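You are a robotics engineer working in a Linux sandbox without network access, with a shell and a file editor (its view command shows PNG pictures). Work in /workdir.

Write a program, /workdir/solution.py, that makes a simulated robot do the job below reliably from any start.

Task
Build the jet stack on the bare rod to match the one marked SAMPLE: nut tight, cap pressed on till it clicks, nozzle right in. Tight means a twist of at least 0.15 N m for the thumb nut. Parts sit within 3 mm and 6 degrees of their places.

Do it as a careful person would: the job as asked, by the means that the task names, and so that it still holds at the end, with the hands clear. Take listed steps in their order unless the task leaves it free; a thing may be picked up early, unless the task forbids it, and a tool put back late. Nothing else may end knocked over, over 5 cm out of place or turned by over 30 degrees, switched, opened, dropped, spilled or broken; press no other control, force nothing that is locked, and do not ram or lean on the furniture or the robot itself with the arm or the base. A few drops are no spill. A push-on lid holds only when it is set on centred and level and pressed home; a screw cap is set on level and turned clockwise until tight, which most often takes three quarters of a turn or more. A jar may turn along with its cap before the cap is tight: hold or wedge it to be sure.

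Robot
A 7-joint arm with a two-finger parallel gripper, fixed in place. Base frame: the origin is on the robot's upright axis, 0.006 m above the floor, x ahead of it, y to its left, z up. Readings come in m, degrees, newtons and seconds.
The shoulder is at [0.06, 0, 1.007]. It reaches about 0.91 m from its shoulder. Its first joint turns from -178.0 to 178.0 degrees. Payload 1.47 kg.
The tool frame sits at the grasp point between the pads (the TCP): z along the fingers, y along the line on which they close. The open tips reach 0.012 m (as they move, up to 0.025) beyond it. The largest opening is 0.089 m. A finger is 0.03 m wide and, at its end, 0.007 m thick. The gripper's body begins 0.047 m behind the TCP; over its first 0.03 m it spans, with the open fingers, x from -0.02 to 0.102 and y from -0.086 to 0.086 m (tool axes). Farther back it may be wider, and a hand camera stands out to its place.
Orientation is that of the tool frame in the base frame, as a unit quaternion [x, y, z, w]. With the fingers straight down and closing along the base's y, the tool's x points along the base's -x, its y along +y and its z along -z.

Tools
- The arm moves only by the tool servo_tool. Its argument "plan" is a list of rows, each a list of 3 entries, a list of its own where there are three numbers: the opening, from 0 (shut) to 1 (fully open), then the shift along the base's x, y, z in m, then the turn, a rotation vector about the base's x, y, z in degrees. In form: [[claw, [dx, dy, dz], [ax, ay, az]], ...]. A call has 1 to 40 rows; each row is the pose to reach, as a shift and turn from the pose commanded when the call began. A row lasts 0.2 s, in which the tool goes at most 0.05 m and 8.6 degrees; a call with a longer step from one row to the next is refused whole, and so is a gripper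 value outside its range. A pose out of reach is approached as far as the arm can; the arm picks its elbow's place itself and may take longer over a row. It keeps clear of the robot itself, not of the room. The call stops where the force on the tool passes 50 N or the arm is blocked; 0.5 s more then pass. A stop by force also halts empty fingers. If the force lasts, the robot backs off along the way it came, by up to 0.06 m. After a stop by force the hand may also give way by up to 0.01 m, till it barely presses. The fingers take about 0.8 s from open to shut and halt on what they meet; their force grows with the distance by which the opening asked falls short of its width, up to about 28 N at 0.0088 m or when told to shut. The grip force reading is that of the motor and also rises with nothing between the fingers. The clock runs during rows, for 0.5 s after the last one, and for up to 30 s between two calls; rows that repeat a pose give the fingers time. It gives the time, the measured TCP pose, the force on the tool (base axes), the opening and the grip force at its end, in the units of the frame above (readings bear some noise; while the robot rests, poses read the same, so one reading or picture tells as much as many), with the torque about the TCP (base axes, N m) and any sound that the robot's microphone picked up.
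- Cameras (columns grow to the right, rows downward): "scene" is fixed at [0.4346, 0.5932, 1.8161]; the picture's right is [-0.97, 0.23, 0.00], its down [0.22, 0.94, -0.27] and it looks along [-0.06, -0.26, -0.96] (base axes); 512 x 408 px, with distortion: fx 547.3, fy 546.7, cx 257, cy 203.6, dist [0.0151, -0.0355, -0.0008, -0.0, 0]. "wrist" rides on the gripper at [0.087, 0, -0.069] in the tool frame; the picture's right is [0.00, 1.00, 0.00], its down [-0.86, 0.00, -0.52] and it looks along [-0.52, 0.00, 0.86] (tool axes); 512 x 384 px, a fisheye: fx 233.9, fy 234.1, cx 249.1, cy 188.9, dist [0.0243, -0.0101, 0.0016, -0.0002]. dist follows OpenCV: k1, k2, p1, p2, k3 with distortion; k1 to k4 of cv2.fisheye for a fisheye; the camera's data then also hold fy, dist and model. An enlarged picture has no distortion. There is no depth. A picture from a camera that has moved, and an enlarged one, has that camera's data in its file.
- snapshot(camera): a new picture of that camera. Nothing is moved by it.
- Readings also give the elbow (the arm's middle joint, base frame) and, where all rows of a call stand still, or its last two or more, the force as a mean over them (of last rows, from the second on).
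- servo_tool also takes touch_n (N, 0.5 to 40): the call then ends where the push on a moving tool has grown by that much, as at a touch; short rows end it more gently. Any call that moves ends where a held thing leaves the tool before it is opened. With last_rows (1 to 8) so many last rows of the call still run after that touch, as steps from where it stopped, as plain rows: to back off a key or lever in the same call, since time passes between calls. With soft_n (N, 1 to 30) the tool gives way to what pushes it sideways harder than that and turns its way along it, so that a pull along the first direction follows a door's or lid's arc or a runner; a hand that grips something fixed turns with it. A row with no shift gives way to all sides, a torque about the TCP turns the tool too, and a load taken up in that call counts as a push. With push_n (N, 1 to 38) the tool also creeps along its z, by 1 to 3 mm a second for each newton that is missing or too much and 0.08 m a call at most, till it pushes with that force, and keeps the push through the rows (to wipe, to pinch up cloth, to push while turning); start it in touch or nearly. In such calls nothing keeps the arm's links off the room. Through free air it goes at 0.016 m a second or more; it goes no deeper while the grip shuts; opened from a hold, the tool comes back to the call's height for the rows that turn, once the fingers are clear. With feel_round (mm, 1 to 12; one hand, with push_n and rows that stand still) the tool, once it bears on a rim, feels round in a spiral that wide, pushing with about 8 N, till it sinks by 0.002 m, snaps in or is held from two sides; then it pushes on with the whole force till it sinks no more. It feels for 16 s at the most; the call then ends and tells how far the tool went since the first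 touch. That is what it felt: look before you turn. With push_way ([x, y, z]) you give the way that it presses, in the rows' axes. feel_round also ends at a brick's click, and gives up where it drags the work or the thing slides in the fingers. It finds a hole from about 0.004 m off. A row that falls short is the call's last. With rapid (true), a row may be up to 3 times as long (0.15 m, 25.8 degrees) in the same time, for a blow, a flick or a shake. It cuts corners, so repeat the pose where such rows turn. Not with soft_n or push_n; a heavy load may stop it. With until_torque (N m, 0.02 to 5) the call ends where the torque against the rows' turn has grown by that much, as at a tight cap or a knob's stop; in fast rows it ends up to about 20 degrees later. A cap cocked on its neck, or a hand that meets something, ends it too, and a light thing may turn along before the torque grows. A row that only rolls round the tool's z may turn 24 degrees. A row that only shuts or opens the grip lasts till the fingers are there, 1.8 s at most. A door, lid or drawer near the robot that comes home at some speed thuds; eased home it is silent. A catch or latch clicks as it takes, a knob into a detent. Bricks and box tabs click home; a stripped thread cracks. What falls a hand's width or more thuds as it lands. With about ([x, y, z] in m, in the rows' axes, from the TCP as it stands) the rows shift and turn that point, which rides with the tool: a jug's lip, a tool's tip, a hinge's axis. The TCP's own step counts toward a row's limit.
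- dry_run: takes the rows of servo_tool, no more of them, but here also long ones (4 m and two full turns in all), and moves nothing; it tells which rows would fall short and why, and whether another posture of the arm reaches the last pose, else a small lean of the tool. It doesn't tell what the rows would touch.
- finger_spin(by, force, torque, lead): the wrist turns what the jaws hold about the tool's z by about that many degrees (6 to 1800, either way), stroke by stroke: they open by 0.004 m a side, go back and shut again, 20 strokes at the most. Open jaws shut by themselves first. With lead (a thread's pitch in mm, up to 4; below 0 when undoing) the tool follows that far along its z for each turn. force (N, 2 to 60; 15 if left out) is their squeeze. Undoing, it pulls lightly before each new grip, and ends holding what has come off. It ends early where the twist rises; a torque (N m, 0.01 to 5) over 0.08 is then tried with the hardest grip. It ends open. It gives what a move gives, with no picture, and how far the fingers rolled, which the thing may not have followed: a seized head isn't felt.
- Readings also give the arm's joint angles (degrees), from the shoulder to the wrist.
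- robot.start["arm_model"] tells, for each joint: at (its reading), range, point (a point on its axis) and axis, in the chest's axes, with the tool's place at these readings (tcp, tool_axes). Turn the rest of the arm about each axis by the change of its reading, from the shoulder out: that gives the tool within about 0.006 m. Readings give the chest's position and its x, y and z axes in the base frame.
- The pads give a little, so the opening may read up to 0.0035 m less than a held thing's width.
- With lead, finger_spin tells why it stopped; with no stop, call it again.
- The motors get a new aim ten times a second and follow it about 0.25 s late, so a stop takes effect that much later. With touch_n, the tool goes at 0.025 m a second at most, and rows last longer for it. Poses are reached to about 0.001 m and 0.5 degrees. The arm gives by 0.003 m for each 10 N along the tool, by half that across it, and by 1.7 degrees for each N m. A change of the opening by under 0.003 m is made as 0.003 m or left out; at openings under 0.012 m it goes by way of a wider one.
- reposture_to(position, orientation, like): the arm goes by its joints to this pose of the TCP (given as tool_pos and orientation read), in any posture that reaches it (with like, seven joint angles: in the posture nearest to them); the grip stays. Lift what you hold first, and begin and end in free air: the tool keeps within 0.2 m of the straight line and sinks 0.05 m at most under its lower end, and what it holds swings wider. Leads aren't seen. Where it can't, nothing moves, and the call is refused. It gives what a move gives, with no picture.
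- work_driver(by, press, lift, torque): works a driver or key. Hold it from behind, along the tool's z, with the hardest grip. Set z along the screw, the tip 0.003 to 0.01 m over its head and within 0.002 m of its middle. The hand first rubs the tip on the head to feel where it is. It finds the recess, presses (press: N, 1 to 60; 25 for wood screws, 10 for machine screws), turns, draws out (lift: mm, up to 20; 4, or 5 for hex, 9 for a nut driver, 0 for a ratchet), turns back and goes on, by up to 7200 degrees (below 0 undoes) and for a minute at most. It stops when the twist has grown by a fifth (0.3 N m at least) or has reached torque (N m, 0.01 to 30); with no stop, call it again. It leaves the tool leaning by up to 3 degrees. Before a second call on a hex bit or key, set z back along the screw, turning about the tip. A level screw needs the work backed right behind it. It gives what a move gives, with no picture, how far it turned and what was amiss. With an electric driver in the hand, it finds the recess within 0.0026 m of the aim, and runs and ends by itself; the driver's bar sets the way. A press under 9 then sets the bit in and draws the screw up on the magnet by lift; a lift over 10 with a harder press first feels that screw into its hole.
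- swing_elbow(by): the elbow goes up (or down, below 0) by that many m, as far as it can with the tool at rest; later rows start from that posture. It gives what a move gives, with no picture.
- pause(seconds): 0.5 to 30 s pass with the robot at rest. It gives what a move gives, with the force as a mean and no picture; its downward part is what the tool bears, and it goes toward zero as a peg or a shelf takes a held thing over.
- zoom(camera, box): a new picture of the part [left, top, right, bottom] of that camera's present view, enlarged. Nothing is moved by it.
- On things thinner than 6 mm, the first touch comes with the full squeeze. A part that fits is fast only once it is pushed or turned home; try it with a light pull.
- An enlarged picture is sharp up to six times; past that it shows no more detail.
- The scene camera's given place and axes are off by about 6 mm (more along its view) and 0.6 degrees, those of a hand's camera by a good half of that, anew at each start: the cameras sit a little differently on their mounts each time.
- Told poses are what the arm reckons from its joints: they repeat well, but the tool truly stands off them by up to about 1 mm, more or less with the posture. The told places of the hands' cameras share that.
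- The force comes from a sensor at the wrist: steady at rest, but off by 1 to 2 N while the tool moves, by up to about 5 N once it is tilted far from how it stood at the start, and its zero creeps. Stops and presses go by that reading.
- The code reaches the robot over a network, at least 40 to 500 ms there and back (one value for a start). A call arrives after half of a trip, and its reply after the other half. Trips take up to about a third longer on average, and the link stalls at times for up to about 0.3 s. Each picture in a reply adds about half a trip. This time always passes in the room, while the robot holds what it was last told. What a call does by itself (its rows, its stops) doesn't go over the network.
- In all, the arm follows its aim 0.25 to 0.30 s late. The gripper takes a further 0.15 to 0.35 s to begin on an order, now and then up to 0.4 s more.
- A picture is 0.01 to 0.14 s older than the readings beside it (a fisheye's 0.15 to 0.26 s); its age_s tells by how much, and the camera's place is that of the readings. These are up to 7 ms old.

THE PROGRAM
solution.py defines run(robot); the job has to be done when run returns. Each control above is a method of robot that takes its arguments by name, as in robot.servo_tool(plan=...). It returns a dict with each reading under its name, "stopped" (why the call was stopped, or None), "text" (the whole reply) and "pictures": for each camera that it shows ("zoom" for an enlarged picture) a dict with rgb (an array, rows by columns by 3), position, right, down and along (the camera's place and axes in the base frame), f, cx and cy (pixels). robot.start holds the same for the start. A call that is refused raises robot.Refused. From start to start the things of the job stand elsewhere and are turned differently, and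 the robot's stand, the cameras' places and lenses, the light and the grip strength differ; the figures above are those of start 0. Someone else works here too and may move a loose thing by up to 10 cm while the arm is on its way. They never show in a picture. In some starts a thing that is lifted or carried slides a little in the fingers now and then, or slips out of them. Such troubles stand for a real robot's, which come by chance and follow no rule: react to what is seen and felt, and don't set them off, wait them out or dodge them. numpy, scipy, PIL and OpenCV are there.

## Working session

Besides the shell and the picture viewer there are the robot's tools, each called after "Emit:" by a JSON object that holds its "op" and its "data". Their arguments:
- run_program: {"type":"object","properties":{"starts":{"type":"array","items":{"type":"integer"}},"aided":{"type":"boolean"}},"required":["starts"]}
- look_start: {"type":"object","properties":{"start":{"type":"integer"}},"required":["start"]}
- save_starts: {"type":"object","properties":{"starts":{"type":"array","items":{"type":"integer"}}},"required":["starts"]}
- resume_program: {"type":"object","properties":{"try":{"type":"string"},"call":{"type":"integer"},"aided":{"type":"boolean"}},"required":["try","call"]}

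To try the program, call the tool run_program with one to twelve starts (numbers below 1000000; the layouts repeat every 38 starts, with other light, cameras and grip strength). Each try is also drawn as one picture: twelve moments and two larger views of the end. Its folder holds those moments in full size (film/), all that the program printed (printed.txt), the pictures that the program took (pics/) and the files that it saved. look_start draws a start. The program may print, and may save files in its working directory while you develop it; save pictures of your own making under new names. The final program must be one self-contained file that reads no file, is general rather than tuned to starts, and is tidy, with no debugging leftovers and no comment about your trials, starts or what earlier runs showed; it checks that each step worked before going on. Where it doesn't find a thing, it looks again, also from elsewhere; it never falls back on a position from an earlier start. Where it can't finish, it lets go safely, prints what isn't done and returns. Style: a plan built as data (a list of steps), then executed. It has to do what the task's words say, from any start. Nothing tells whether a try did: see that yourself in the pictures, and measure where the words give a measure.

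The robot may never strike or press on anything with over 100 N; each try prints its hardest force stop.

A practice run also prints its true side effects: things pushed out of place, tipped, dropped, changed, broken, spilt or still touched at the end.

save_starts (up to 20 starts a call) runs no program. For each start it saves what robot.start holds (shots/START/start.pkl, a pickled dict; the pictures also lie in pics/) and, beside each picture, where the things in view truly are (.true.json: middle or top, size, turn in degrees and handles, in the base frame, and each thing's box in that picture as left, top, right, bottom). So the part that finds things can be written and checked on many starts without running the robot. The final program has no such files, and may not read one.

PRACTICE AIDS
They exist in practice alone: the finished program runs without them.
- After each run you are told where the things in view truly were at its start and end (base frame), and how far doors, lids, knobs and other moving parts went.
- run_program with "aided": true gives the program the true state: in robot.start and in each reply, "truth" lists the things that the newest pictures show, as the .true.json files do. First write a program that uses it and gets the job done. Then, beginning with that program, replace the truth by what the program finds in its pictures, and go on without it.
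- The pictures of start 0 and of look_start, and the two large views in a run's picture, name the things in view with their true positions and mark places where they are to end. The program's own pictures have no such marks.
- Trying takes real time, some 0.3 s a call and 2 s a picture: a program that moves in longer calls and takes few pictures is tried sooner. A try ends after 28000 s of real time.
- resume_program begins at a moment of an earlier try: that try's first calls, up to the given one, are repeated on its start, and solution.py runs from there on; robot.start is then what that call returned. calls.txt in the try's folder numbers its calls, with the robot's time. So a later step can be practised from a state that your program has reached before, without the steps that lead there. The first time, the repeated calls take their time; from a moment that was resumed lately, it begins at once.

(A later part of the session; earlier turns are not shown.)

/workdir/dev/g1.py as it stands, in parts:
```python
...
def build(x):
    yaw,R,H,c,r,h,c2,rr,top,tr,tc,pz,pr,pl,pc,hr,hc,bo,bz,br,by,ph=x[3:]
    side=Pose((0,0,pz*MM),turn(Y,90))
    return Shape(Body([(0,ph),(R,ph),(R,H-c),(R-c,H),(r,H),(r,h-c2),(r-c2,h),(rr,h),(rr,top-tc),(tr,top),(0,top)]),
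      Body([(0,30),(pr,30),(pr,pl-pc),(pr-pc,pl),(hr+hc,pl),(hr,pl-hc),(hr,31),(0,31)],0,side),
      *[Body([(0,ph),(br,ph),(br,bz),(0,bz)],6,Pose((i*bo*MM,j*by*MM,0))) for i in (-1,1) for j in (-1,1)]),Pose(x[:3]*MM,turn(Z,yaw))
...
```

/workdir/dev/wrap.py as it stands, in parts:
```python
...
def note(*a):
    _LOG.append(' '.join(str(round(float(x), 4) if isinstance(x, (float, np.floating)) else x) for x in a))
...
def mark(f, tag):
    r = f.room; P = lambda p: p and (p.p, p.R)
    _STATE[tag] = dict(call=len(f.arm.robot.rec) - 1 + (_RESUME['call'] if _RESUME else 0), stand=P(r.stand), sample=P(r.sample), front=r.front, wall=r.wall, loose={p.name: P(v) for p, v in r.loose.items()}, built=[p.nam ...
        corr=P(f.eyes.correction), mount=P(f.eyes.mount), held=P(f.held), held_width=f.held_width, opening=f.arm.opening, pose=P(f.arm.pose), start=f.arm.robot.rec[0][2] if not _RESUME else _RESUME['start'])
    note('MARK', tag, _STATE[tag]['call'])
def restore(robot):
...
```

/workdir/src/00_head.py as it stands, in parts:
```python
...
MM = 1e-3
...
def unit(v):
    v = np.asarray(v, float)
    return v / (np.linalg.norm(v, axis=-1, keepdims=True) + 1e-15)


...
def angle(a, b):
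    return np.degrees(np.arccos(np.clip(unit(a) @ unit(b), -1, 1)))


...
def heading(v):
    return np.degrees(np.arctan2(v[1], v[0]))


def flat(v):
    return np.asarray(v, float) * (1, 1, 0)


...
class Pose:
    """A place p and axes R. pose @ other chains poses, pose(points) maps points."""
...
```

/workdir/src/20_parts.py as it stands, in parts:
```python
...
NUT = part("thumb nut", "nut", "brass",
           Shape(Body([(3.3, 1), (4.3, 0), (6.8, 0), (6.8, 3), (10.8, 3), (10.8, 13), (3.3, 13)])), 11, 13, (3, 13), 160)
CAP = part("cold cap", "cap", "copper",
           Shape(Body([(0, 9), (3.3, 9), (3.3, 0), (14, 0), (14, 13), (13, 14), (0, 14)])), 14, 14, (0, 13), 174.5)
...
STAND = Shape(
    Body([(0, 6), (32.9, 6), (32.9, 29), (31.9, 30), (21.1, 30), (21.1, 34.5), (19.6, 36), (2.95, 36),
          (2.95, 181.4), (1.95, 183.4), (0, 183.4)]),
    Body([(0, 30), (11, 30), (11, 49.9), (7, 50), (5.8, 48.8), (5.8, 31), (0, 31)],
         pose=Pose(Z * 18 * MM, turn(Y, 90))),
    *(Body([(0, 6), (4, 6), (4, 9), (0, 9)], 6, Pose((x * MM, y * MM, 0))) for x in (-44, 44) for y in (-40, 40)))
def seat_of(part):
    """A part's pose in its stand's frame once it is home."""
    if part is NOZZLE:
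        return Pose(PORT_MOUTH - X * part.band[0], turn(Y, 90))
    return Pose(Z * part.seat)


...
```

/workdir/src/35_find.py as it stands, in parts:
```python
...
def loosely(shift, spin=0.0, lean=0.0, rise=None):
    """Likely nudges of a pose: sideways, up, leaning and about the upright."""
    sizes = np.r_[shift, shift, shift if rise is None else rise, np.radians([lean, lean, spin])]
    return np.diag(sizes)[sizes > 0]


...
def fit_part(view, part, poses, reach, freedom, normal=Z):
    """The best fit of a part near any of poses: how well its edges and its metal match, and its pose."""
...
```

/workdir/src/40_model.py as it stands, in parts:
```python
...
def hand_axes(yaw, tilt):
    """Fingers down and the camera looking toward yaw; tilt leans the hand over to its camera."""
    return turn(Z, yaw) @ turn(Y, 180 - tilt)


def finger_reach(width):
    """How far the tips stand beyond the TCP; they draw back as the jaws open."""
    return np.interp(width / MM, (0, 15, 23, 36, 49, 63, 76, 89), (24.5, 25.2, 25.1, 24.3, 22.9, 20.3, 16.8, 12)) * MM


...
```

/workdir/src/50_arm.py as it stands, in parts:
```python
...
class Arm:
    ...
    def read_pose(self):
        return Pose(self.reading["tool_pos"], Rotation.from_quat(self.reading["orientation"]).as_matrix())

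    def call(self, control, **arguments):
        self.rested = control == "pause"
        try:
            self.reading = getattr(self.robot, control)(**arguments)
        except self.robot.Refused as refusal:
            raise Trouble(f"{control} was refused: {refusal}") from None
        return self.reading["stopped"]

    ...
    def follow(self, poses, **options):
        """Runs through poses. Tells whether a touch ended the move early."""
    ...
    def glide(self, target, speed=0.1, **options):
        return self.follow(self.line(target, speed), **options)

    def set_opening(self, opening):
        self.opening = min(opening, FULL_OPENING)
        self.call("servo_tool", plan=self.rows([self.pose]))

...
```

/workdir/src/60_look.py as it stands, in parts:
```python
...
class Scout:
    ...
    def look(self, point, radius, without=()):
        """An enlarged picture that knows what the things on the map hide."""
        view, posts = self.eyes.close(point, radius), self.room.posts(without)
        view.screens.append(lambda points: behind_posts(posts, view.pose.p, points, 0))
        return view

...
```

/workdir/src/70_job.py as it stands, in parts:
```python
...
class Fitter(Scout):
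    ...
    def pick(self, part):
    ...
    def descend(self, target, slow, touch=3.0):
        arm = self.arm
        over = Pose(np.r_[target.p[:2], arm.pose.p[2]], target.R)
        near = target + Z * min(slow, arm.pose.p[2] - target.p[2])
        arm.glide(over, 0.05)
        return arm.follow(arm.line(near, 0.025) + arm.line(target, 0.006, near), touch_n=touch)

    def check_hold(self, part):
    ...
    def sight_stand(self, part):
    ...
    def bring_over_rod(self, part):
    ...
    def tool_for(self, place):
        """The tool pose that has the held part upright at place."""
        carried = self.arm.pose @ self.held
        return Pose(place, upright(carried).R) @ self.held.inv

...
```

```bash
cd /workdir && cat src/60_look.py src/65_grasp.py src/70_job.py
```

```text
# ---------------------------------------------------------------- looking

class Eyes:
    """Takes pictures with the hand camera."""

    def __init__(self, arm):
        self.arm = arm
        self.lens = View(arm.reading["pictures"]["wrist"])
        self.mount, self.count = arm.pose.inv @ self.lens.told, 1
        self.correction = Pose()

    def take(self, name, control, **arguments):
        self.arm.rest()
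        reply = getattr(self.arm.robot, control)(camera="wrist", **arguments)
        view, width = View(reply["pictures"][name], self.correction), self.arm.width
        self.count += 1
        self.mount = self.mount.nudged(self.mount.twist_to(self.arm.read_pose().inv @ view.told) / self.count)
        view.tool = view.told @ self.mount.inv
        note("   track", self.arm.pose.twist_to(view.tool) * (1e3, 1e3, 1e3, 57.3, 57.3, 57.3))
        self.arm.pose = view.tool
        view.screens.append(lambda points: behind_hand(view.tool, width, view.pose.p, points))
        return view

    def wide(self):
        return self.take("wrist", "snapshot")

    def close(self, point, radius):
        """An enlarged picture of all that lies within radius of point."""
        camera = self.arm.pose @ self.mount @ self.correction
        disc = swing(Z, point - camera.p)[:, :2].T * radius
        pixels = self.lens.project(point + np.vstack([disc, -disc]), camera)
        half = int(np.clip(np.linalg.norm(pixels - pixels.mean(0), axis=1).max(), 42, self.lens.size.min() / 2))
        centre = np.clip(pixels.mean(0), half, self.lens.size - half).astype(int)
        return self.take("zoom", "zoom", box=np.r_[centre - half, centre + half].tolist())

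    def viewpoint(self, point, yaw, tilt, elevation, distance):
        """The tool pose from which the camera looks toward yaw and down on point."""
        axes = hand_axes(yaw, tilt)
        return Pose(point - turn(Z, yaw) @ turn(Y, elevation) @ X * distance - axes @ self.mount.p, axes)


class Scout:
    """Finds out where everything is."""
    USUAL_BENCH_HEIGHT = 0.75

    def __init__(self, robot):
        self.arm = Arm(robot)
        self.eyes = Eyes(self.arm)
        self.room = None

    def look_at(self, point, yaw, tilt, elevation, distance, yaw_cost=1.0):
        """Brings the camera to about that viewpoint."""
        room, skin = self.room, hand_points(self.arm.opening)
        ways = [Way(abs(aside) / 60 * yaw_cost + lower / 20,
                    [self.eyes.viewpoint(point, yaw + aside, tilt + lower / 2, elevation - lower, distance)])
                for aside in range(-180, 180, 15) for lower in (0, 15, 30) if elevation - lower > 10]
        posts = room.posts()
        for way in self.arm.ranked(ways):
            if (room.hand_gap(way.poses[0](skin), posts) > 0.025 and room.arm_gaps(way.postures, posts).min() > 0.02
                    and self.arm.travel(room, way)):
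                return
        raise Trouble("the camera cannot get there")

    def find_stands(self):
        """Maps the stands and the wall from high up, turning the hand if they are not in view."""
        for by in (0, 30, -60, 90, -120):
            try:
                if by:
                    self.arm.glide(Pose(self.arm.pose.p, turn(Z, by) @ self.arm.pose.R))
                view = self.eyes.wide()
                stand, sample = spot_stands(view, self.USUAL_BENCH_HEIGHT)
                rises = np.arange(-50, 51, 5) * MM
                stand = fit_stand(self.eyes.close(stand + Z * 0.08, 0.14), STAND, Pose(stand), 0.04,
                                  range(0, 360, 5), rises)
                sample = view.lift(view.project(sample), stand.p)
                sample = fit_stand(self.eyes.close(sample + Z * 0.08, 0.14), assembly(PARTS), Pose(sample, stand.R),
                                   0.05, (0,), (0,))
                stand = upright(stand)
                sample = upright(Pose(view.lift(view.project(sample.p), stand.p), sample.R))
                self.room = Room(self.arm.chain, stand, sample, *bench_edges([view], stand))
                return
            except Trouble as trouble:
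                print(f"Looking again: {trouble}")
        raise Trouble("the stands were not found")

    def measure_stands(self):
        """Sights the bare stand from several sides, which also tells how the camera sits on its mount."""
        room, sightings = self.room, []
        centre = room.stand(Z * 0.085)
        for aside, tilt, elevation in ((-80, 30, 25), (-70, 0, 70), (-30, 15, 40), (30, 0, 55), (70, 0, 70), (80, 30, 25)):
            try:
                self.look_at(centre, heading(room.back) + aside, tilt, elevation, 0.27)
                view = self.eyes.close(centre, 0.115)
                sightings.append((view, fit_stand(view, STAND, room.stand, 0.025, (0,), np.arange(-20, 21, 2) * MM)))
            except Trouble as trouble:
                print(f"One sighting is left out: {trouble}")
        if len(sightings) < 4:
            raise Trouble("the stand was not seen from enough sides")
        stand, correction, unexplained = calibrate(sightings, STAND)
        note("calib", stand.p * 1e3, heading(stand.R[:, 0]), correction.p * 1e3, rotvec(correction.R), unexplained)
        if unexplained > 1.5:
            raise Trouble("the sightings of the stand disagree")
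        self.eyes.correction = correction
        room.stand, room.sample = stand, stand @ room.stand.inv @ room.sample
        note("room", (room.stand.inv @ room.sample).p * 1e3, rotvec((room.stand.inv @ room.sample).R), room.front, room.wall)

    def look(self, point, radius, without=()):
        """An enlarged picture that knows what the things on the map hide."""
        view, posts = self.eyes.close(point, radius), self.room.posts(without)
        view.screens.append(lambda points: behind_posts(posts, view.pose.p, points, 0))
        return view

    def scan(self, spot, reach):
        """Puts the parts round spot on the map."""
        room = self.room
        for place in blobs(self.eyes.wide(), room, spot, reach):
            if room.gap_to_posts(place[None], room.posts()) > 4 * MM:
                parts = [part for part in PARTS if part not in room.built]
                match, pose, part = identify(self.look(place + Z * 0.012, 0.055), place, parts)
                note("scan", room.stand.inv(place) * 1e3, part.name, match)
                if match > 0.55:
                    room.loose[part] = pose

    def survey(self, wanted, first_spots=()):
        """Looks over the bench, from more and more places, till the wanted parts are on the map."""
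        room = self.room
        spots = [(x, -0.02, 0) for x in (0, 0.3, -0.3)]
        spots += [(x, y, 0) for y in (0.11, -0.13) for x in (-0.44, -0.26, -0.09, 0.09, 0.27, 0.45)]
        for spot in (*first_spots, *room.stand(spots)):
            if all(part in room.loose for part in wanted):
                return
            try:
                self.look_at(spot, heading(room.back), 0, 72, 0.39, yaw_cost=0.3)
                self.scan(spot, 0.27)
            except Trouble as trouble:
                print(f"One view of the bench is left out: {trouble}")


# ---------------------------------------------------------------- choosing a grasp

PAD = 15 * MM       # half the width of a finger
SQUEEZE = 9 * MM    # how much less than a part's width the jaws are told to open


def pinch(point, yaw, tilt, width, spare):
    """The tool pose whose pads reach down to the height of point, and over point itself
    begin no more than spare above it."""
    axes, side = hand_axes(yaw, tilt), np.copysign(1, tilt)
    ahead = min(PAD * np.cos(np.radians(tilt)), spare / (abs(np.tan(np.radians(tilt))) + 1e-9))
    return Pose(point - turn(Z, yaw) @ X * ahead * side - axes @ (PAD * side, 0, finger_reach(width - 2 * MM)), axes)


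def grasps(part, pose):
    """All the ways to take a part off the bench, as (cost, tool pose, width)."""
    if part is NOZZLE:
        foot, yaw = pose(Z * part.band[0]) - Z * (NOZZLE_FLAT - 1.5 * MM), heading(pose.axis)
        for tilt in (0, 8, 15, 22, 30):
            for about in (0, 180):
                tool = pinch(foot, yaw + about, tilt, 2 * part.radius, 1)
                fingers = pose.inv(tool(hand_points(2 * part.radius)))
                port_side = fingers[np.hypot(fingers[:, 0], fingers[:, 1]) < 0.017, 2].min()
                yield tilt / 100, tool + pose.axis * (part.band[0] + 2.5 * MM - port_side), 2 * part.radius
            for about in (90, 270):
                yield 1, pinch(foot + pose.axis * 6 * MM, yaw + about, tilt, part.height, 3 * MM), part.height
        return
    low = max(part.band[0] + 1.2 * MM, part.band[1] - 16 * MM)
    for tilt in (0, 8, 16, 23, 29, 33, 36, 39, 42):
        for yaw in range(0, 360, 10):
            yield tilt / 60, pinch(pose(Z * low), yaw, tilt, 2 * part.radius, (part.band[1] - low) / 4), 2 * part.radius


def suits(room, part, held, width):
    """Whether a part that is held so (its pose in the tool frame) can be brought all the way home."""
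    tool = seat_of(part) @ held.inv
    if part is NOZZLE:
        return abs(held.axis[1]) < 0.1
    if part is NUT and angle(held.axis, -Z) > 2:
        return False
    posts, skin = room.stand_posts(Pose(), room.built), tool(hand_points(width))
    return (room.gap_to_posts(tool(HAND_BODY), posts) > 7 * MM and room.gap_to_posts(skin, posts) > 0.2 * MM
            and skin[:, 2].min() > 0.02)


def plan_grasps(arm, room, part):
    """Ways from above a part down to a grasp with room for the hand: those that suit its
    seat first, then those that only serve to shift it; roomy ones before tight ones."""
    pose, posts = room.loose[part], room.posts(without=(part,))
    ways = arm.ranked([Way(cost, [tool + Z * (TALLEST + 0.016), tool], width) for cost, tool, width in grasps(part, pose)])
    for way in ways:
        tool = way.poses[1]
        gap = min(room.hand_gap(tool(hand_points(way.width + 10 * MM)), posts),
                  tool(HAND_BODY)[:, 2].min() - room.level, room.arm_gaps(way.postures, posts).min())
        way.cost += 10 * (not suits(room, part, tool.inv @ pose, way.width))
        way.cost += 12 * MM / gap + 20 * (gap < 6 * MM) if gap > 1.5 * MM else np.inf
    return sorted((way for way in ways if np.isfinite(way.cost)), key=lambda way: way.cost)


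# ---------------------------------------------------------------- handling the parts

class Fitter(Scout):
    """Picks the parts up and fits them."""

    def __init__(self, robot):
        super().__init__(robot)
        self.held, self.held_width = None, 0.0

    def pick(self, part):
        arm, room = self.arm, self.room
        self.survey([part])
        for way in plan_grasps(arm, room, part)[:12]:
            arm.opening = way.width + 10 * MM
            if arm.travel(room, way):
                break
        else:
            raise Trouble(f"the hand cannot get at the {part.name}")
        was = room.loose[part]
        view = self.look(middle(part, was), part.radius + 0.02, without=(part,))
        match, pose = fit_resting(view, part, [was], 0.015)
        note("pick", part.name, way.cost, angle(way.poses[1].axis, -Z), match, (pose.p - was.p) * 1e3)
        if match < 0.5 or apart(pose.p, was.p) > 4 * MM:
            del room.loose[part]
            raise Trouble(f"the {part.name} is not where it was")
        pose.p[2] = resting(part, room.stand.p, pose.R).p[2]
        held = way.poses[1].inv @ was
        if self.descend(pose @ held.inv, slow=4 * MM):
            raise Trouble("the hand met something")
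        arm.set_opening(way.width - SQUEEZE)
        self.held, self.held_width = held, way.width
        del room.loose[part]
        arm.glide(arm.pose + Z * (TALLEST + 0.016), 0.08)
        self.check_hold(part)

    def descend(self, target, slow, touch=3.0):
        arm = self.arm
        over = Pose(np.r_[target.p[:2], arm.pose.p[2]], target.R)
        near = target + Z * min(slow, arm.pose.p[2] - target.p[2])
        arm.glide(over, 0.05)
        return arm.follow(arm.line(near, 0.025) + arm.line(target, 0.006, near), touch_n=touch)

    def check_hold(self, part):
        arm = self.arm
        if arm.width < self.held_width - 6 * MM:
            self.held = None
            raise Slipped(f"the {part.name} is not in the fingers")
        view = self.eyes.close(middle(part, arm.pose @ self.held), max(part.radius, part.height / 2) + 0.012)
        x, y, z = view.tool.R.T
        freedom = np.array([[*x * 2 * MM, 0, 0, 0], [*y * 0.5 * MM, 0, 0, 0], [*z * 2 * MM, 0, 0, 0],
                            [0, 0, 0, *x * 0.01], [0, 0, 0, *y * 0.06], [0, 0, 0, *z * 0.01]])
        match, pose = fit_part(view, part, [view.tool @ self.held], 0.01, freedom, y)
        held = view.tool.inv @ pose
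        note("held", part.name, match, "shift", (held.p - self.held.p) * 1e3, "turn", rotvec(swing(self.held.axis, held.axis)), "w", arm.width * 1e3)
        if match < 0.4:
            raise Trouble(f"the {part.name} does not sit well in the fingers")
        self.held = held

    def sight_stand(self, part):
        room = self.room
        view = self.look(room.stand(Z * 0.05), 0.06, without=(STAND,))
        carried = view.tool @ self.held if self.held else None
        if carried:
            view.screens.append(lambda points: part.shape.hides(carried.inv(view.pose.p), carried.inv(points)))
        match, stand = refine(view, assembly(room.built), room.stand, loosely(1 * MM, 0.3, 0, 0.5 * MM))
        note("stand", match, (stand.p - room.stand.p) * 1e3)
        return stand

    def bring_over_rod(self, part):
        arm, room = self.arm, self.room
        seats = [Pose(room.stand(Z * part.seat), turn(Z, yaw)) @ self.held.inv for yaw in range(0, 360, 10)]
        ways = [Way(0, [seat + Z * (ROD_TOP + 0.016 - part.seat), seat, seat + seat.axis * -0.06]) for seat in seats]
        posts, skin = room.posts(without=(STAND,)), hand_points(self.held_width + 10 * MM)
        ways = arm.ranked(ways)
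        for way in ways:
            gap = min(*(room.hand_gap(pose(skin), posts) for pose in way.poses), room.arm_gaps(way.postures, posts).min())
            way.cost += 20 * MM / gap if gap > 5 * MM else np.inf
        for way in sorted(ways, key=lambda way: way.cost)[:8]:
            if np.isfinite(way.cost) and arm.travel(room, way, self.held(hull(part))):
                return
        raise Trouble("the hand cannot get over the rod")

    def tool_for(self, place):
        """The tool pose that has the held part upright at place."""
        carried = self.arm.pose @ self.held
        return Pose(place, upright(carried).R) @ self.held.inv

    def set_on(self, part):
        arm, room = self.arm, self.room
        self.bring_over_rod(part)
        stand = self.sight_stand(part)
        self.check_hold(part)
        touched = False
        if part.kind not in ("ring", "chimney"):
            touched = self.descend(self.tool_for(stand(Z * (ROD_TOP - 0.013))), slow=0.016, touch=8)
        if not touched:
            touched = self.descend(self.tool_for(stand(Z * (part.seat - 3 * MM))), slow=0.016, touch=8)
        note("set_on", touched, ((arm.read_pose() @ self.held).p - stand(Z * part.seat)) * 1e3, arm.force)

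    def stack(self, part):
        arm, room = self.arm, self.room
        self.pick(part)
        self.set_on(part)
        arm.set_opening(self.held_width + 10 * MM)
        self.held = None
        arm.glide(arm.pose + arm.pose.axis * -0.06, 0.06)
        view = self.look(room.stand(Z * (part.seat + part.height / 2)), part.radius + 0.015, without=(STAND,))
        match, pose = fit_part(view, part, [room.stand @ seat_of(part)], 0.012, loosely(1 * MM, 0, 2, 2 * MM), unit(flat(view.pose.axis)))
        note("seated", part.name, match, (pose.p - room.stand(Z * part.seat)) * 1e3, angle(pose.axis, Z))
        room.built.append(part)
```

```bash
cd /workdir && cat dev/build.py dev/wrap.py dev/x3.py dev/x4.py dev/geo.py dev/p1.py; ls runs; tail -30 runs/017*/calls.txt
```

```text
"""build.py [extra.py | final]"""
import sys,glob,re,ast
src=''.join(open(f).read() for f in sorted(glob.glob('/workdir/src/*.py')))
if sys.argv[1:]==['final']:
    drop=set()
    for n in ast.walk(ast.parse(src)):
        if isinstance(n,ast.Expr) and isinstance(n.value,ast.Call) and getattr(n.value.func,'id','')=='note': drop|=set(range(n.lineno,n.end_lineno+1))
    src=''.join(l for i,l in enumerate(src.splitlines(True),1) if i not in drop)
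    src=re.sub(r'\n{4,}','\n\n\n',src)
else:
    src+='\n_RESUME = None\n'
    for f in sys.argv[1:]:
        if ':' in f:
            import pickle,base64
            d,tag=f.split(':'); st=pickle.load(open(f'/workdir/runs/{d}/state.pkl','rb'))[tag]; st['start']['pictures']['wrist'].pop('rgb',None); print('resume',d,'call',st['call'])
            src+=f'import pickle, base64\n_RESUME = pickle.loads(base64.b64decode({base64.b64encode(pickle.dumps(st))!r}))\n'
        else: src+='\n\n'+open(f).read()
    src+=open('/workdir/dev/wrap.py').read()
compile(src,'solution.py','exec'); open('/workdir/solution.py','w').write(src); print(len(src.splitlines()),'lines')


# ---- development wrapper
import pickle as _pickle, time as _time, traceback as _tb
np.set_printoptions(precision=2, suppress=True, linewidth=200)
_LOG = []
_STATE = {}
def note(*a):
    _LOG.append(' '.join(str(round(float(x), 4) if isinstance(x, (float, np.floating)) else x) for x in a))
_print = print
def print(*a):
    note('PRINT', *a); _print(*a)
class _Tap:
    def __init__(s, r):
        s._r = r; s.start = r.start; s.Refused = r.Refused; s.rec = [('start', {}, s._strip(r.start))]; s.truth = r.start.get('truth')
    def _strip(s, d):
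        d = dict(d); d['pictures'] = {k: {a: b for a, b in v.items() if a != 'rgb'} for k, v in (d.get('pictures') or {}).items()}; return d
    def __getattr__(s, name):
        f = getattr(s._r, name)
        def g(**k):
            try: r = f(**k)
            except s.Refused as e:
                s.rec.append((name, k, str(e))); note(f'#{len(s.rec)-1}', name, 'REFUSED', e); raise
            s.rec.append((name, k, s._strip(r)))
            o = {a: b for a, b in k.items() if a not in ('plan', 'camera', 'like', 'position', 'orientation')}
            if 'plan' in k: o['rows'] = len(k['plan']); o['d'] = (np.array(k['plan'][-1][1]) * 1e3).round(1).tolist()
            if name in ('zoom', 'snapshot', 'dry_run'): note(f'  #{len(s.rec)-1}', name, o)
            else: note(f'  #{len(s.rec)-1}', name, o, 't', r['t'], 'p', (np.array(r['tool_pos']) * 1e3).round(1), 'F', np.array(r['wrist_force']), 'M', np.array(r['moment']), 'w', round(r['width'] * 1e3, 1), r['finger_force'], 'J', np.round(r['joint angles']).astype(int), {a: b for a, b in r.items() if a not in _KNOWN and not a.startswith('stopped') and a != 'mean force'} or '', ('STOP ' + r['stopped'].split('; the commanded')[0].replace('the force on the tool changed by as much as was asked','TOUCH')[:200]) if r['stopped'] else '')
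            return r
        return g
_KNOWN = ('stopped', 'text', 't', 'tool_pos', 'orientation', 'wrist_force', 'moment', 'width', 'finger_force', 'joint angles', 'elbow', 'chest position', 'chest axes', 'pictures', 'arm_model', 'truth', "joints allow a turn about the tool's z of")
def mark(f, tag):
    r = f.room; P = lambda p: p and (p.p, p.R)
    _STATE[tag] = dict(call=len(f.arm.robot.rec) - 1 + (_RESUME['call'] if _RESUME else 0), stand=P(r.stand), sample=P(r.sample), front=r.front, wall=r.wall, loose={p.name: P(v) for p, v in r.loose.items()}, built=[p.name for p in r.built],
        corr=P(f.eyes.correction), mount=P(f.eyes.mount), held=P(f.held), held_width=f.held_width, opening=f.arm.opening, pose=P(f.arm.pose), start=f.arm.robot.rec[0][2] if not _RESUME else _RESUME['start'])
    note('MARK', tag, _STATE[tag]['call'])
def restore(robot):
    d = _RESUME; N = {p.name: p for p in PARTS}; P = lambda p: p and Pose(*p)
    robot.start = dict(d['start'], **{k: v for k, v in robot.start.items() if k not in ('pictures', 'arm_model')}); robot.start['pictures']['wrist']['rgb'] = np.zeros((384, 512, 3))
    f = Fitter(robot); f.room = r = Room(f.arm.chain, P(d['stand']), P(d['sample']), d['front'], d['wall'])
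    r.loose = {N[k]: P(v) for k, v in d['loose'].items()}; r.built = [N[k] for k in d['built']]
    f.eyes.correction, f.eyes.mount, f.eyes.count = P(d['corr']), P(d['mount']), 30
    f.held, f.held_width, f.arm.opening, f.arm.pose = P(d['held']), d['held_width'], d['opening'], P(d['pose'])
    note("calib", r.stand.p * 1e3, heading(r.stand.R[:, 0]), f.eyes.correction.p * 1e3, rotvec(f.eyes.correction.R), 0); note("room ", r.front, r.wall)
    return f
_run = run
def run(robot):
    tap = _Tap(robot); t0 = _time.process_time()
    try: _run(tap)
    except Exception: print(_tb.format_exc()[-500:])
    finally:
        note('cpu', _time.process_time() - t0)
        open('log.txt', 'w').write('\n'.join(_LOG) + '\n'); _pickle.dump(tap.rec, open('rec.pkl', 'wb')); _pickle.dump(_STATE, open('state.pkl', 'wb'))
def run(robot):
    f=Fitter(robot); f.find_stands(); f.measure_stands(); f.survey(PARTS)
    for p in [RING]+[x for pr in zip(CHIMNEYS,SKIRTS) for x in pr]:
        mark(f,p.name.replace(' ','_')); f.stack(p)
    mark(f,'nut'); f.pick(NUT); f.set_on(NUT); mark(f,'nut_on')
def run(robot):
    f=restore(robot); a=f.arm; a.pose=a.read_pose()
    f.pick(NUT); f.set_on(NUT); mark(f,'nut_on')
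    f.eyes.close(a.pose(f.held.p),0.025)
    a.call('finger_spin',by=360,force=15,torque=0.2,lead=1.0); note(a.reading['text'][-400:]); a.pose=a.read_pose()
    f.eyes.close(a.pose(f.held.p),0.025)
import pickle,glob,sys
for f in sorted(glob.glob('/workdir/src/*.py')): exec(compile(open(f).read(),f,'exec'))
def note(*a): print(*[round(float(x),3) if isinstance(x,(float,np.floating)) else x for x in a])
np.set_printoptions(precision=2,suppress=True,linewidth=170)
CORR=Pose().nudged(np.array([-1.24,.55,5.44,.12,1.31,-.33])*1e-3)
try: CORR=Pose().nudged(np.load('/workdir/dev/corr0.npy'))
except Exception: pass
def V(r,n): return View(pickle.load(open(glob.glob(f'/workdir/runs/{r:03d}_*/{n}.pkl')[0],'rb')),CORR)
def draw(v,shape,pose,gap=None,k=1):
    P,_=shape.edges(pose.inv(v.pose.p),gap or 9*v.pixel_size(pose.p)); im=cv2.resize(v.rgb[:,:,::-1].astype(np.uint8),None,fx=k,fy=k,interpolation=cv2.INTER_CUBIC)
    for u in (v.project(pose(P))+.5)*k-.5: cv2.circle(im,tuple(np.round(np.clip(u,-99,9999)*16).astype(int)),10,(0,255,0),-1,cv2.LINE_AA,4)
    return im[::-1,::-1].copy()
def sheet(ims,cols,name='a',S=None):
    if S: ims=[cv2.resize(i,(S,int(S*ims[0].shape[0]/ims[0].shape[1])),interpolation=cv2.INTER_AREA) for i in ims]
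    ims=ims+[ims[0]*0]*(-len(ims)%cols); cv2.imwrite(f'/workdir/view/{name}.png',np.vstack([np.hstack(ims[i:i+cols]) for i in range(0,len(ims),cols)]))
def geofit(views,build,x0,free=None,blurs=(8,6,4,3,2,1.5,1,1,.8),handeye=False,jit=0.08):
    """build(x)->(shape,pose); x in mm. Each view may shift a little."""
    x=np.array(x0,float); free=list(range(len(x))) if free is None else free; nv=len(views); sh=np.zeros((nv,3)); he=np.r_[CORR.p,np.radians(rotvec(CORR.R))]*1e3
    def cam(i,sh,he): return (views[i].told@Pose().nudged(he*1e-3))+sh*1e-3
    for b in blurs:
        s,p=build(x); alt=[]
        for j in free:
            y=x.copy(); y[j]+=1e-4; alt.append(build(y))
        Js=[];rs=[];sup=[]
        for i,v in enumerate(views):
            v.pose=cam(i,sh[i],he)
            try: t=Trace(v,s,p,int(3*b))
            except Trouble: continue
            gap=max(5*v.pixel_size(p.p),.6*MM); eye=p.inv(v.pose.p)
            allp=lambda s:np.vstack([bd.edges(eye,gap)[0] for bd in s.bodies])
            A=allp(s); D={tuple(a):k for k,a in enumerate(A)}; idx=[D[tuple(a)] for a in t.points]
            J=np.zeros((len(idx),len(free)+3*nv+6))
            for k,(s2,p2) in enumerate(alt):
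                A2=allp(s2); A2=A2 if len(A2)==len(A) else A
                J[:,k]=((v.project(p2(A2[idx]))-t.pixels)*t.normals).sum(1)/1e-4
            for k in range(3): J[:,len(free)+3*i+k]=t.across(p,cam(i,sh[i]+np.eye(3)[k]*1e-3,he))/1e-3
            if handeye:
                for k in range(6): J[:,-6+k]=t.across(p,cam(i,sh[i],he+np.eye(6)[k]*1e-3))/1e-3
            r,w=t.nearest(np.zeros(len(idx)),b); sup.append(w.sum()/t.length.sum()); w=np.sqrt(w)/b/3
            Js.append(J*w[:,None]); rs.append(r*w)
        pr=np.r_[[0.01 if j<3 else (b>2.5)*20+.5 for j in free],np.ones(3*nv)/jit,np.ones(6)*.1]
        d=np.linalg.lstsq(np.vstack(Js+[np.diag(pr)]),np.r_[np.concatenate(rs),np.zeros(len(free)),-sh.ravel()/jit,np.zeros(6)],rcond=None)[0]
        x[free]+=d[:len(free)]; sh+=d[len(free):-6].reshape(-1,3); he+=d[-6:]
    for i,v in enumerate(views): v.pose=cam(i,sh[i],he)
    return x,sh,he,np.array(sup)
import re,os
from PIL import Image
class Rec:
    """A recorded run."""
    def __init__(s,d):
        s.d=glob.glob(f'/workdir/runs/{d}')[0]; s.rec=pickle.load(open(s.d+'/rec.pkl','rb')); s.log=open(s.d+'/log.txt').read().splitlines()
        nums=lambda l:np.array([float(x) for x in re.findall(r'-?\d+\.?\d*(?:e-?\d+)?',l)])
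        c=[nums(l) for l in s.log if l.startswith('calib')]
        s.num=dict(zip([i for i,r in enumerate(s.rec) if isinstance(r[2],dict) and r[2]['pictures']],sorted({int(f.split('_')[0]) for f in os.listdir(s.d+'/pics')})))
        s.corr=Pose(); s.start=s.reply(0); s.chain=Chain(s.start)
        s.mount=Pose((.0866,.00014,-.0696),Rotation.from_rotvec([-24.39,-24.38,87.6],degrees=True).as_matrix())
        if c:
            c=c[-1]; s.stand=Pose(c[:3]*MM,turn(Z,c[3])); s.corr=Pose().nudged(np.r_[c[4:7]*MM,np.radians(c[7:10])])
            r=[nums(l) for l in s.log if l.startswith('room ')][-1]
            s.room=Room(s.chain,s.stand,s.stand@Pose((-.15,.125,0)),r[-2],r[-1])
        s.truth={t['name']:t for t in s.rec[0][2].get('truth',[])}
    def reply(s,i):
        r=dict(s.rec[i][2]); r['pictures']={k:dict(v,rgb=np.array(Image.open(f'{s.d}/pics/{s.num[i]:03d}_{k}.png').convert('RGB'))) for k,v in r['pictures'].items()}; return r
    def view(s,i):
        p=s.reply(i)['pictures']; v=View(p.get('zoom') or p.get('wrist'),s.corr); v.tool=v.told@s.mount.inv
        v.width=w=[r[2]['width'] for r in s.rec[:i+1] if isinstance(r[2],dict) and 'width' in r[2]][-1]
        v.screens.append(lambda P:behind_hand(v.tool,w,v.pose.p,P)); return v
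    def tagged(s,tag):
        out=[];last=None
        for l in s.log:
            m=re.match(r'  #(\d+) (zoom|snapshot)',l)
            if m: last=int(m[1])
            elif l.startswith(tag): out.append((last,l[len(tag):].strip()))
        return out
def bgr(v): return v.rgb[::-1,::-1,::-1].astype(np.uint8).copy()
def label(im,t): cv2.putText(im,str(t),(4,22),0,0.7,(0,255,255),2); return im
def layout(s):
    """(arm, room) of a saved start, from the truth."""
    import types
    L=pickle.load(open('/workdir/dev/lay2.pkl','rb'))[s]; d=pickle.load(open(f'/workdir/shots/{s}/start.pkl','rb'))
    arm=Arm(types.SimpleNamespace(start=d)); st=Pose(L['p'],turn(Z,L['yaw'])); room=Room(arm.chain,st,st@Pose((-.15,.125,0)),-.216,.177)
    for p in PARTS:
        t=L['T'].get(p.name)
        if t: room.loose[p]=resting(p,np.r_[t['centre'][:2],st.p[2]],lying_axes(t['yaw']) if p is NOZZLE else np.eye(3))
    return arm,room
exec(open('/workdir/dev/geo.py').read())
import time
for s in range(int(sys.argv[1]),38,2):
    arm,room=layout(s); o=[]; t0=time.time()
    for p in [RING]+[x for pr in zip(CHIMNEYS,SKIRTS) for x in pr]+[NUT,CAP,NOZZLE]:
        if p in room.loose:
            w=plan_grasps(arm,room,p)
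            o.append('  NONE ' if not w else '%2.0f/%4.1f'%(angle(w[0].poses[1].axis,-Z),w[0].cost)); del room.loose[p]
        else: o.append('   ?   ')
        room.built.append(p)
    print('%2d'%s,*o,'t%.0f'%(time.time()-t0))
002_start1
004_start0
005_start0
006_start0
007_start0
008_start0
009_start0
009_start9
010_start0
011_start1
011_start9
012_start9
013_start1
013_start10
013_start14
013_start21
013_start26
013_start28
013_start3
013_start36
013_start6
013_start9
014_start0
015_start0
016_start0
017_start0
223 429.4 s zoom
224 432.6 s servo_tool
225 434.0 s pause
226 434.4 s zoom
227 435.8 s servo_tool
228 439.3 s servo_tool
229 441.4 s servo_tool
230 443.1 s servo_tool
231 445.1 s servo_tool
232 446.5 s pause
233 446.9 s zoom
234 448.2 s servo_tool
235 451.7 s servo_tool
236 453.5 s servo_tool
237 455.2 s servo_tool
238 456.6 s pause
239 457.0 s zoom
240 460.0 s servo_tool
241 461.3 s pause
242 461.7 s zoom
243 463.2 s zoom
244 464.6 s servo_tool
245 468.9 s servo_tool
246 470.0 s servo_tool
247 473.1 s servo_tool
248 474.4 s pause
249 474.8 s zoom
250 503.2 s finger_spin
251 504.6 s pause
252 504.9 s zoom
```

View /workdir/start0/pics/000_scene.png

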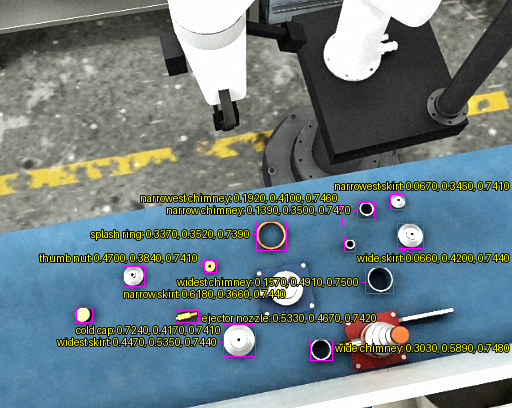

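```bash
cd /workdir && python - <<'E'
s=open('dev/build.py').read()
s=s.replace("d,tag=f.split(':'); st=pickle.load(open(f'/workdir/runs/{d}/state.pkl','rb'))[tag];","d,tag,*c=f.split(':'); st=pickle.load(open(f'/workdir/runs/{d}/state.pkl','rb'))[tag]; st['call']=int(c[0]) if c else st['call'];")
open('dev/build.py','w').write(s)
E
cat > dev/x5.py <<'E'
def run(robot):
    f=restore(robot); a=f.arm; a.pose=a.read_pose(); room=f.room
    for i in range(3):
        s=a.call('finger_spin',by=1800,force=15,torque=0.25,lead=1.25); note(a.reading['text'][-700:]); a.pose=a.read_pose()
        if s or a.reading['fingers rolled']<1500: break
    a.opening=a.width; f.held=None
    a.glide(a.pose+Z*0.06,0.06)
    part=NUT
    view = f.look(room.stand(Z * (part.seat + part.height / 2)), part.radius + 0.015, without=(STAND,))
    match, pose = fit_part(view, part, [room.stand @ seat_of(part)], 0.012, loosely(1 * MM, 0, 2, 2 * MM), unit(flat(view.pose.axis)))
    note("seated", part.name, match, (pose.p - room.stand(Z * part.seat)) * 1e3, angle(pose.axis, Z))
    room.built.append(NUT); mark(f,'cap')
    f.pick(CAP); f.bring_over_rod(CAP); stand=f.sight_stand(CAP); f.check_hold(CAP); mark(f,'cap_over')
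    t=f.descend(f.tool_for(stand(Z*(CAP.seat-3*MM))),slow=0.02,touch=3)
    note('cap touch',t,((a.read_pose()@f.held).p-stand(Z*CAP.seat))*1e3); mark(f,'cap_touch')
    for n in (6,12,20,28,36):
        a.follow([a.pose]*6,push_n=n); note('push',n,((a.read_pose()@f.held).p-stand(Z*CAP.seat))*1e3,a.reading['text'][-300:])
    f.check_hold(CAP); note('cap',((a.pose@f.held).p-stand(Z*CAP.seat))*1e3)
    a.set_opening(f.held_width+10*MM); a.glide(a.pose+Z*0.06,0.06)
    part=CAP
    view = f.look(room.stand(Z * (part.seat + part.height / 2)), part.radius + 0.015, without=(STAND,))
    match, pose = fit_part(view, part, [room.stand @ seat_of(part)], 0.012, loosely(1 * MM, 0, 2, 2 * MM), unit(flat(view.pose.axis)))
    note("seated", part.name, match, (pose.p - room.stand(Z * part.seat)) * 1e3, angle(pose.axis, Z))
    f.held=None; room.built.append(CAP); mark(f,'nozzle')
E
python dev/build.py dev/x5.py 017_start0:nut_on:252
```

```text
resume 017_start0 call 252
1381 lines
```

Emit:
{"op": "resume_program", "data": {"try": "017_start0", "call": 252, "aided": true}}

```text
start 0: the program ran to its end; ended at 611 s after 24 calls; force stops 0; side effects: js nut is still touched; picture: runs/018_start0/film.png
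truly, at the start (base frame, m): splash ring middle [0.337, 0.352, 0.739], turned 84.0 degrees; widest chimney middle [0.157, 0.491, 0.75], turned -150.0 degrees; widest skirt middle [0.447, 0.535, 0.744], turned -155.0 degrees; wide chimney middle [0.303, 0.589, 0.748], turned -175.0 degrees; wide skirt middle [0.066, 0.42, 0.744], turned -11.0 degrees; narrow chimney middle [0.139, 0.35, 0.747], turned -159.0 degrees; narrow skirt middle [0.618, 0.366, 0.744], turned -126.0 degrees; narrowest chimney middle [0.192, 0.41, 0.746], turned 67.0 degrees; narrowest skirt middle [0.067, 0.345, 0.741], turned 87.0 degrees; ejector nozzle middle [0.533, 0.467, 0.742], turned 0.0 degrees; thumb nut middle [0.47, 0.384, 0.741], turned 54.0 degrees; cold cap middle [0.724, 0.417, 0.741], turned -17.0 degrees
truly, at the end (base frame, m): splash ring middle [0.337, 0.464, 0.769], turned 75.0 degrees; widest skirt middle [0.338, 0.464, 0.797], turned -135.0 degrees; wide chimney middle [0.338, 0.464, 0.815], turned -175.0 degrees; wide skirt middle [0.338, 0.464, 0.83], turned -81.0 degrees; narrow chimney middle [0.338, 0.464, 0.847], turned 151.0 degrees; narrow skirt middle [0.338, 0.464, 0.861], turned -82.0 degrees; narrowest chimney middle [0.338, 0.463, 0.877], turned 54.0 degrees; narrowest skirt middle [0.337, 0.463, 0.887], turned -3.0 degrees; ejector nozzle middle [0.533, 0.467, 0.742], turned 0.0 degrees; thumb nut middle [0.337, 0.464, 0.902], turned 134.0 degrees; cold cap middle [0.337, 0.464, 0.918], turned 8.0 degrees; leaflet middle [0.031, 0.785, 0.867], turned 176.0 degrees
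Traceback (most recent call last):
  File "solution.py", line 1377, in run
    try: _run(tap)
         ~~~~^^^^^
  File "solution.py", line 1319, in run
    a.follow([a.pose]*6,push_n=n); note('push',n,((a.read_pose()@f.held).p-stand(Z*CAP.seat))*1e3,a.reading['text'][-300:])
    ~~~~~~~~^^^^^^^^^^^^^^^^^^^^^
  File "solution.py", line 885, in follow
    raise Trouble(stopped)
<run_path>.Trouble: stopped in row 6: the held thing left the tool; the commanded pose is now the measured one
```

```bash
cd /workdir && cut -c1-900 runs/018_start0/log.txt; ls runs/018_start0/pics runs/018_start0/film
```

```text
calib [337.38 463.65 733.3 ] -3.5998 [-1.32 -0.06  5.88] [-0.06  0.1   0.07] 0
room  -0.216 0.176
  #1 finger_spin {'by': 1800, 'force': 15, 'torque': 0.25, 'lead': 1.25} t 567.4 p [336.6 463.5 925.3] F [ 0.3  0.2 -0.4] M [-0.03  0.02  0.01] w 32.9 0.1 J [ 54  15   6 104  -3  60 161] {'fingers rolled': 1030.0, 'strokes': 7} 
t: 567.4
tool_pos: [0.3366, 0.4635, 0.9253]
orientation: [-0.641, 0.767, -0.006, 0.003]
wrist_force: [0.3, 0.2, -0.4]
mean force: [0.14, 0.21, -0.31]
moment: [-0.03, 0.02, 0.01]
width: 0.0329
finger_force: 0.1
joint angles: [53.7, 15.4, 6.4, 104.5, -2.7, 60.2, 161.4]
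elbow: [0.1309, 0.1069, 1.276]
chest position: [0.0001, 0.0, 1.0068]
chest axes: [[1.0, 0.0, 0.0], [0.0, 1.0, 0.0], [0.0, 0.0, 1.0]]
fingers rolled: 1030.0
strokes: 7
  #2 servo_tool {'rows': 6, 'd': [0.0, 0.0, 60.0]} t 569.5 p [336.4 463.3 985.8] F [ 0.   0.1 -0.3] M [-0.03  0.    0.  ] w 32.9 0.1 J [ 54  13   7  98  -2  69 161]  
  #3 pause {'seconds': 0.5} t 570.8 p [336.5 463.2 985.3] F [0.1 0.1 0.1] M [-0.02  0.    0.01] w 32.9 0.0 J [ 54  13   7  98  -2  69 161]  
  #4 zoom {'box': [208, 139, 292, 223]}
   track [ 0.02 -0.11 -0.24 -0.04  0.03  0.04]
seated thumb nut 0.4947 [-0.38 -0.06  1.58] 0.5007
MARK cap 256
  #5 servo_tool {'rows': 14, 'd': [385.4, -50.1, -173.5]} t 575.6 p [722.2 412.8 811.3] F [-0.1  0.4 -0.5] M [-0.02 -0.06 -0.01] w 37.6 0.1 J [ 30  57   2  67  17  30 147]  
  #6 pause {'seconds': 0.5} t 577.0 p [722.1 413.  811.6] F [-0.1  0.4 -0.4] M [-0.03 -0.05 -0.01] w 37.6 0.0 J [ 30  57   2  68  17  30 147]  
  #7 zoom {'box': [194, 96, 306, 208]}
   track [-0.07 -0.49  0.26  0.1  -0.1   0.09]
pick cold cap 1.3331 29.0 0.8208 [-0.57 -0.2  -0.14]
  #8 servo_tool {'rows': 1, 'd': [-0.5, 0.3, 0.0]} t 578.8 p [722.  413.  811.6] F [-0.1  0.5 -0.5] M [-0.04 -0.06 -0.01] w 37.6 0.0 J [ 30  57   2  68  17  30 147]  
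  #9 servo_tool {'touch_n': 3.0, 'rows': 13, 'd': [0.0, 0.0, -48.2]} t 582.3 p [721.1 413.7 763.3] F [-0.2  0.6 -0.2] M [-0.08 -0.05 -0.02] w 37.6 0.1 J [ 29  62   2  66  18  26 146]  
  #10 servo_tool {'rows': 1, 'd': [0.0, 0.0, 0.0]} t 583.8 p [721.1 413.5 763.3] F [-0.3  0.3  0. ] M [-0.07 -0.07 -0.03] w 28.1 23.0 J [ 29  62   2  66  18  26 146]  
  #11 servo_tool {'rows': 4, 'd': [0.0, 0.0, 48.0]} t 585.5 p [720.4 413.5 811.2] F [-0.5  0.2 -1.2] M [-0.02 -0.1  -0.01] w 28.1 23.0 J [ 29  56   3  68  16  29 148]  
  #12 pause {'seconds': 0.5} t 586.9 p [720.7 413.6 811.6] F [-0.2  0.5 -1.2] M [-0.04 -0.08 -0.02] w 28.1 23.3 J [ 29  56   3  68  16  29 148]  
  #13 zoom {'box': [199, 177, 303, 281]}
   track [-0.41  0.39  0.19  0.09 -0.1   0.15]
held cold cap 0.8115 shift [0.22 0.01 0.23] turn [ 0.09 -0.03 -0.05] w 28.1
  #14 servo_tool {'rows': 14, 'd': [-382.9, 46.1, 151.5]} t 591.2 p [338.2 459.6 963.1] F [-0.2  0.6 -1.2] M [-0.06 -0.04  0.02] w 28.1 23.1 J [ 31   2  22 123  32  40 111]  
  #15 pause {'seconds': 0.5} t 592.6 p [338.5 459.6 963.3] F [-0.2  0.5 -1.2] M [-0.04 -0.04  0.02] w 28.1 22.8 J [ 31   2  22 123  32  40 111]  
  #16 zoom {'box': [184, 0, 314, 130]}
   track [ 0.49  0.32 -0.26 -0.41  0.12 -0.15]
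stand 0.641 [ 0.02  0.3  -0.11]
  #17 zoom {'box': [199, 176, 303, 280]}
   track [-0.01 -0.01  0.01  0.    0.    0.  ]
held cold cap 0.8051 shift [-0.01 -0.03  0.07] turn [ 0.01  0.08 -0.  ] w 28.1
MARK cap_over 269
  #18 servo_tool {'rows': 1, 'd': [-0.5, -0.1, 0.0]} t 595.7 p [338.5 459.5 962.9] F [ 0.   0.6 -1.2] M [-0.05 -0.02  0.02] w 28.1 23.3 J [ 31   2  22 123  33  39 110]  
  #19 servo_tool {'touch_n': 3, 'rows': 19, 'd': [0.0, 0.0, -27.7]} t 599.9 p [338.  459.6 941. ] F [-0.2  0.7 -0.3] M [-0.07 -0.04  0.01] w 28.1 23.5 J [ 32   4  22 125  34  36 108]  STOP stopped in row 16: TOUCH
cap touch True [-0.22 -0.17  2.69]
MARK cap_touch 271
  #20 servo_tool {'push_n': 6, 'rows': 6, 'd': [0.0, 0.0, 0.0]} t 602.0 p [337.9 459.7 940.9] F [-0.9 -3.   3.4] M [-0.15  0.02  0.04] w 28.1 23.1 J [ 32   4  22 125  34  36 108]  
push 6 [-0.25 -0.06  2.58] 4]
width: 0.0281
finger_force: 23.1
joint angles: [31.5, 3.5, 22.2, 125.0, 34.3, 35.9, 108.4]
elbow: [0.1058, 0.0519, 1.296]
joints allow a turn about the tool's z of: [60.0, -280.0]
chest position: [-0.0, -0.0001, 1.0068]
chest axes: [[1.0, 0.0, 0.0001], [0.0, 1.0, 0.0002], [-0.0001, -0.0002, 1.0]]
  #21 servo_tool {'push_n': 12, 'rows': 6, 'd': [0.0, 0.0, 0.0]} t 604.1 p [337.9 459.8 940.8] F [-3.1 -6.8  7.3] M [-0.18  0.03  0.03] w 28.1 23.6 J [ 32   4  22 125  34  36 108]  
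push 12 [-0.29 -0.01  2.48] 3]
width: 0.0281
finger_force: 23.6
joint angles: [31.5, 3.6, 22.2, 124.9, 34.1, 36.0, 108.5]
elbow: [0.1071, 0.052, 1.2959]
joints allow a turn about the tool's z of: [60.0, -280.0]
chest position: [-0.0, -0.0003, 1.0068]
chest axes: [[1.0, 0.0, 0.0002], [0.0, 1.0, 0.0003], [-0.0002, -0.0003, 1.0]]
  #22 servo_tool {'push_n': 20, 'rows': 6, 'd': [0.0, 0.0, 0.0]} t 606.3 p [337.4 465.  935.3] F [-5.4 -8.5 12.2] M [-0.26  0.09 -0.01] w 27.6 22.7 J [ 32   5  22 124  34  35 109]  
push 20 [-0.82  5.23 -3.01] ]
width: 0.0276
finger_force: 22.7
joint angles: [31.9, 4.9, 22.4, 124.5, 33.9, 34.9, 108.7]
elbow: [0.112, 0.056, 1.295]
joints allow a turn about the tool's z of: [60.0, -350.0]
chest position: [-0.0002, -0.0004, 1.0068]
chest axes: [[1.0, 0.0, 0.0003], [0.0, 1.0, 0.0004], [-0.0003, -0.0004, 1.0]]
  #23 servo_tool {'push_n': 28, 'rows': 6, 'd': [0.0, 0.0, 0.0]} t 608.4 p [335.4 474.1 918.7] F [-3.6 -7.5 11. ] M [-0.26 -0.04 -0.04] w 26.8 21.6 J [ 33   8  23 124  34  32 109]  
push 28 [ -2.66  14.35 -19.62] idth: 0.0268
finger_force: 21.6
joint angles: [32.9, 7.6, 22.9, 124.5, 33.7, 31.6, 108.9]
elbow: [0.1218, 0.0639, 1.2912]
joints allow a turn about the tool's z of: [70.0, -350.0]
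chest position: [-0.0001, -0.0004, 1.0068]
chest axes: [[1.0, 0.0, 0.0002], [0.0, 1.0, 0.0004], [-0.0002, -0.0004, 1.0]]
  #24 servo_tool {'push_n': 36, 'rows': 6, 'd': [0.0, 0.0, 0.0]} t 610.3 p [332.8 487.7 898.8] F [ 1.3  2.4 -1.1] M [-0.07 -0.03  0.05] w 18.7 0.8 J [ 34  11  23 124  33  28 109]  STOP stopped in row 6: the held thing left the tool
PRINT Traceback (most recent call last):
  File "solution.py", line 1377, in run
    try: _run(tap)
         ~~~~^^^^^
  File "solution.py", line 1319, in run
    a.follow([a.pose]*6,push_n=n); note('push',n,((a.read_pose()@f.held).p-stand(Z*CAP.seat))*1e3,a.reading['text'][-300:])
    ~~~~~~~~^^^^^^^^^^^^^^^^^^^^^
  File "solution.py", line 885, in follow
    raise Trouble(stopped)
<run_path>.Trouble: stopped in row 6: the held thing left the tool; the commanded pose is now the measured one

cpu 1.5423
runs/018_start0/film:
00_441s.png
01_441s.png
02_469s.png
03_469s.png
04_503s.png
05_503s.png
06_567s.png
07_567s.png
08_600s.png
09_600s.png
10_611s.png
11_611s.png

runs/018_start0/pics:
298_zoom.json
298_zoom.png
303_zoom.json
303_zoom.png
306_zoom.json
306_zoom.png
312_zoom.json
312_zoom.png
315_zoom.json
315_zoom.png
316_zoom.json
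316_zoom.png
```

```bash
cd /workdir && cat > dev/x5.py <<'E'
def seated(f,part):
    room=f.room
    view = f.look(room.stand(Z * (part.seat + part.height / 2)), part.radius + 0.015, without=(STAND,))
    match, pose = fit_part(view, part, [room.stand @ seat_of(part)], 0.012, loosely(1 * MM, 0, 2, 2 * MM), unit(flat(view.pose.axis)))
    note("seated", part.name, match, (pose.p - room.stand(Z * part.seat)) * 1e3, angle(pose.axis, Z))
def run(robot):
    f=restore(robot); a=f.arm; a.pose=a.read_pose(); room=f.room
    for i in range(3):
        s=a.call('finger_spin',by=1800,force=15,torque=0.25,lead=1.0); note(a.reading['text'][-100:]); a.pose=a.read_pose()
        if s or len(a.reading)>len(_KNOWN)-1 or a.reading['strokes']<7: break
    a.opening=a.width; f.held=None; mark(f,'spun')
    a.glide(a.pose+Z*0.06,0.06)
    seated(f,NUT)
    room.built.append(NUT); mark(f,'cap')
    f.pick(CAP); f.bring_over_rod(CAP); stand=f.sight_stand(CAP); f.check_hold(CAP); mark(f,'cap_over')
    t=f.descend(f.tool_for(stand(Z*(CAP.seat-3*MM))),slow=0.02,touch=3)
    note('cap touch',t,((a.read_pose()@f.held).p-stand(Z*CAP.seat))*1e3)
    a.set_opening(f.held_width+10*MM); a.glide(a.pose+Z*0.06,0.06); f.held=None
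    seated(f,CAP); mark(f,'cap_on')
    a.set_opening(0.008)
    yaw=heading(-a.pose.R[:,0])
    top=stand(Z*(CAP.seat+CAP.height+finger_reach(0.008)))
    a.glide(Pose(top+Z*0.03,hand_axes(yaw,0)))
    t=f.descend(Pose(top-Z*0.003,hand_axes(yaw,0)),slow=0.012,touch=3)
    note('tip touch',(a.read_pose().p-top)*1e3)
    for n in (6,12,20,28,36,38):
        a.follow([a.pose]*6,push_n=n); note('push',n,(a.read_pose().p-top)*1e3,a.reading['text'][-80:])
    a.glide(a.pose+Z*0.06,0.06)
    seated(f,CAP)
    room.built.append(CAP); mark(f,'nozzle')
E
python dev/build.py dev/x5.py 017_start0:nut_on:253
```

```text
resume 017_start0 call 253
1387 lines
```

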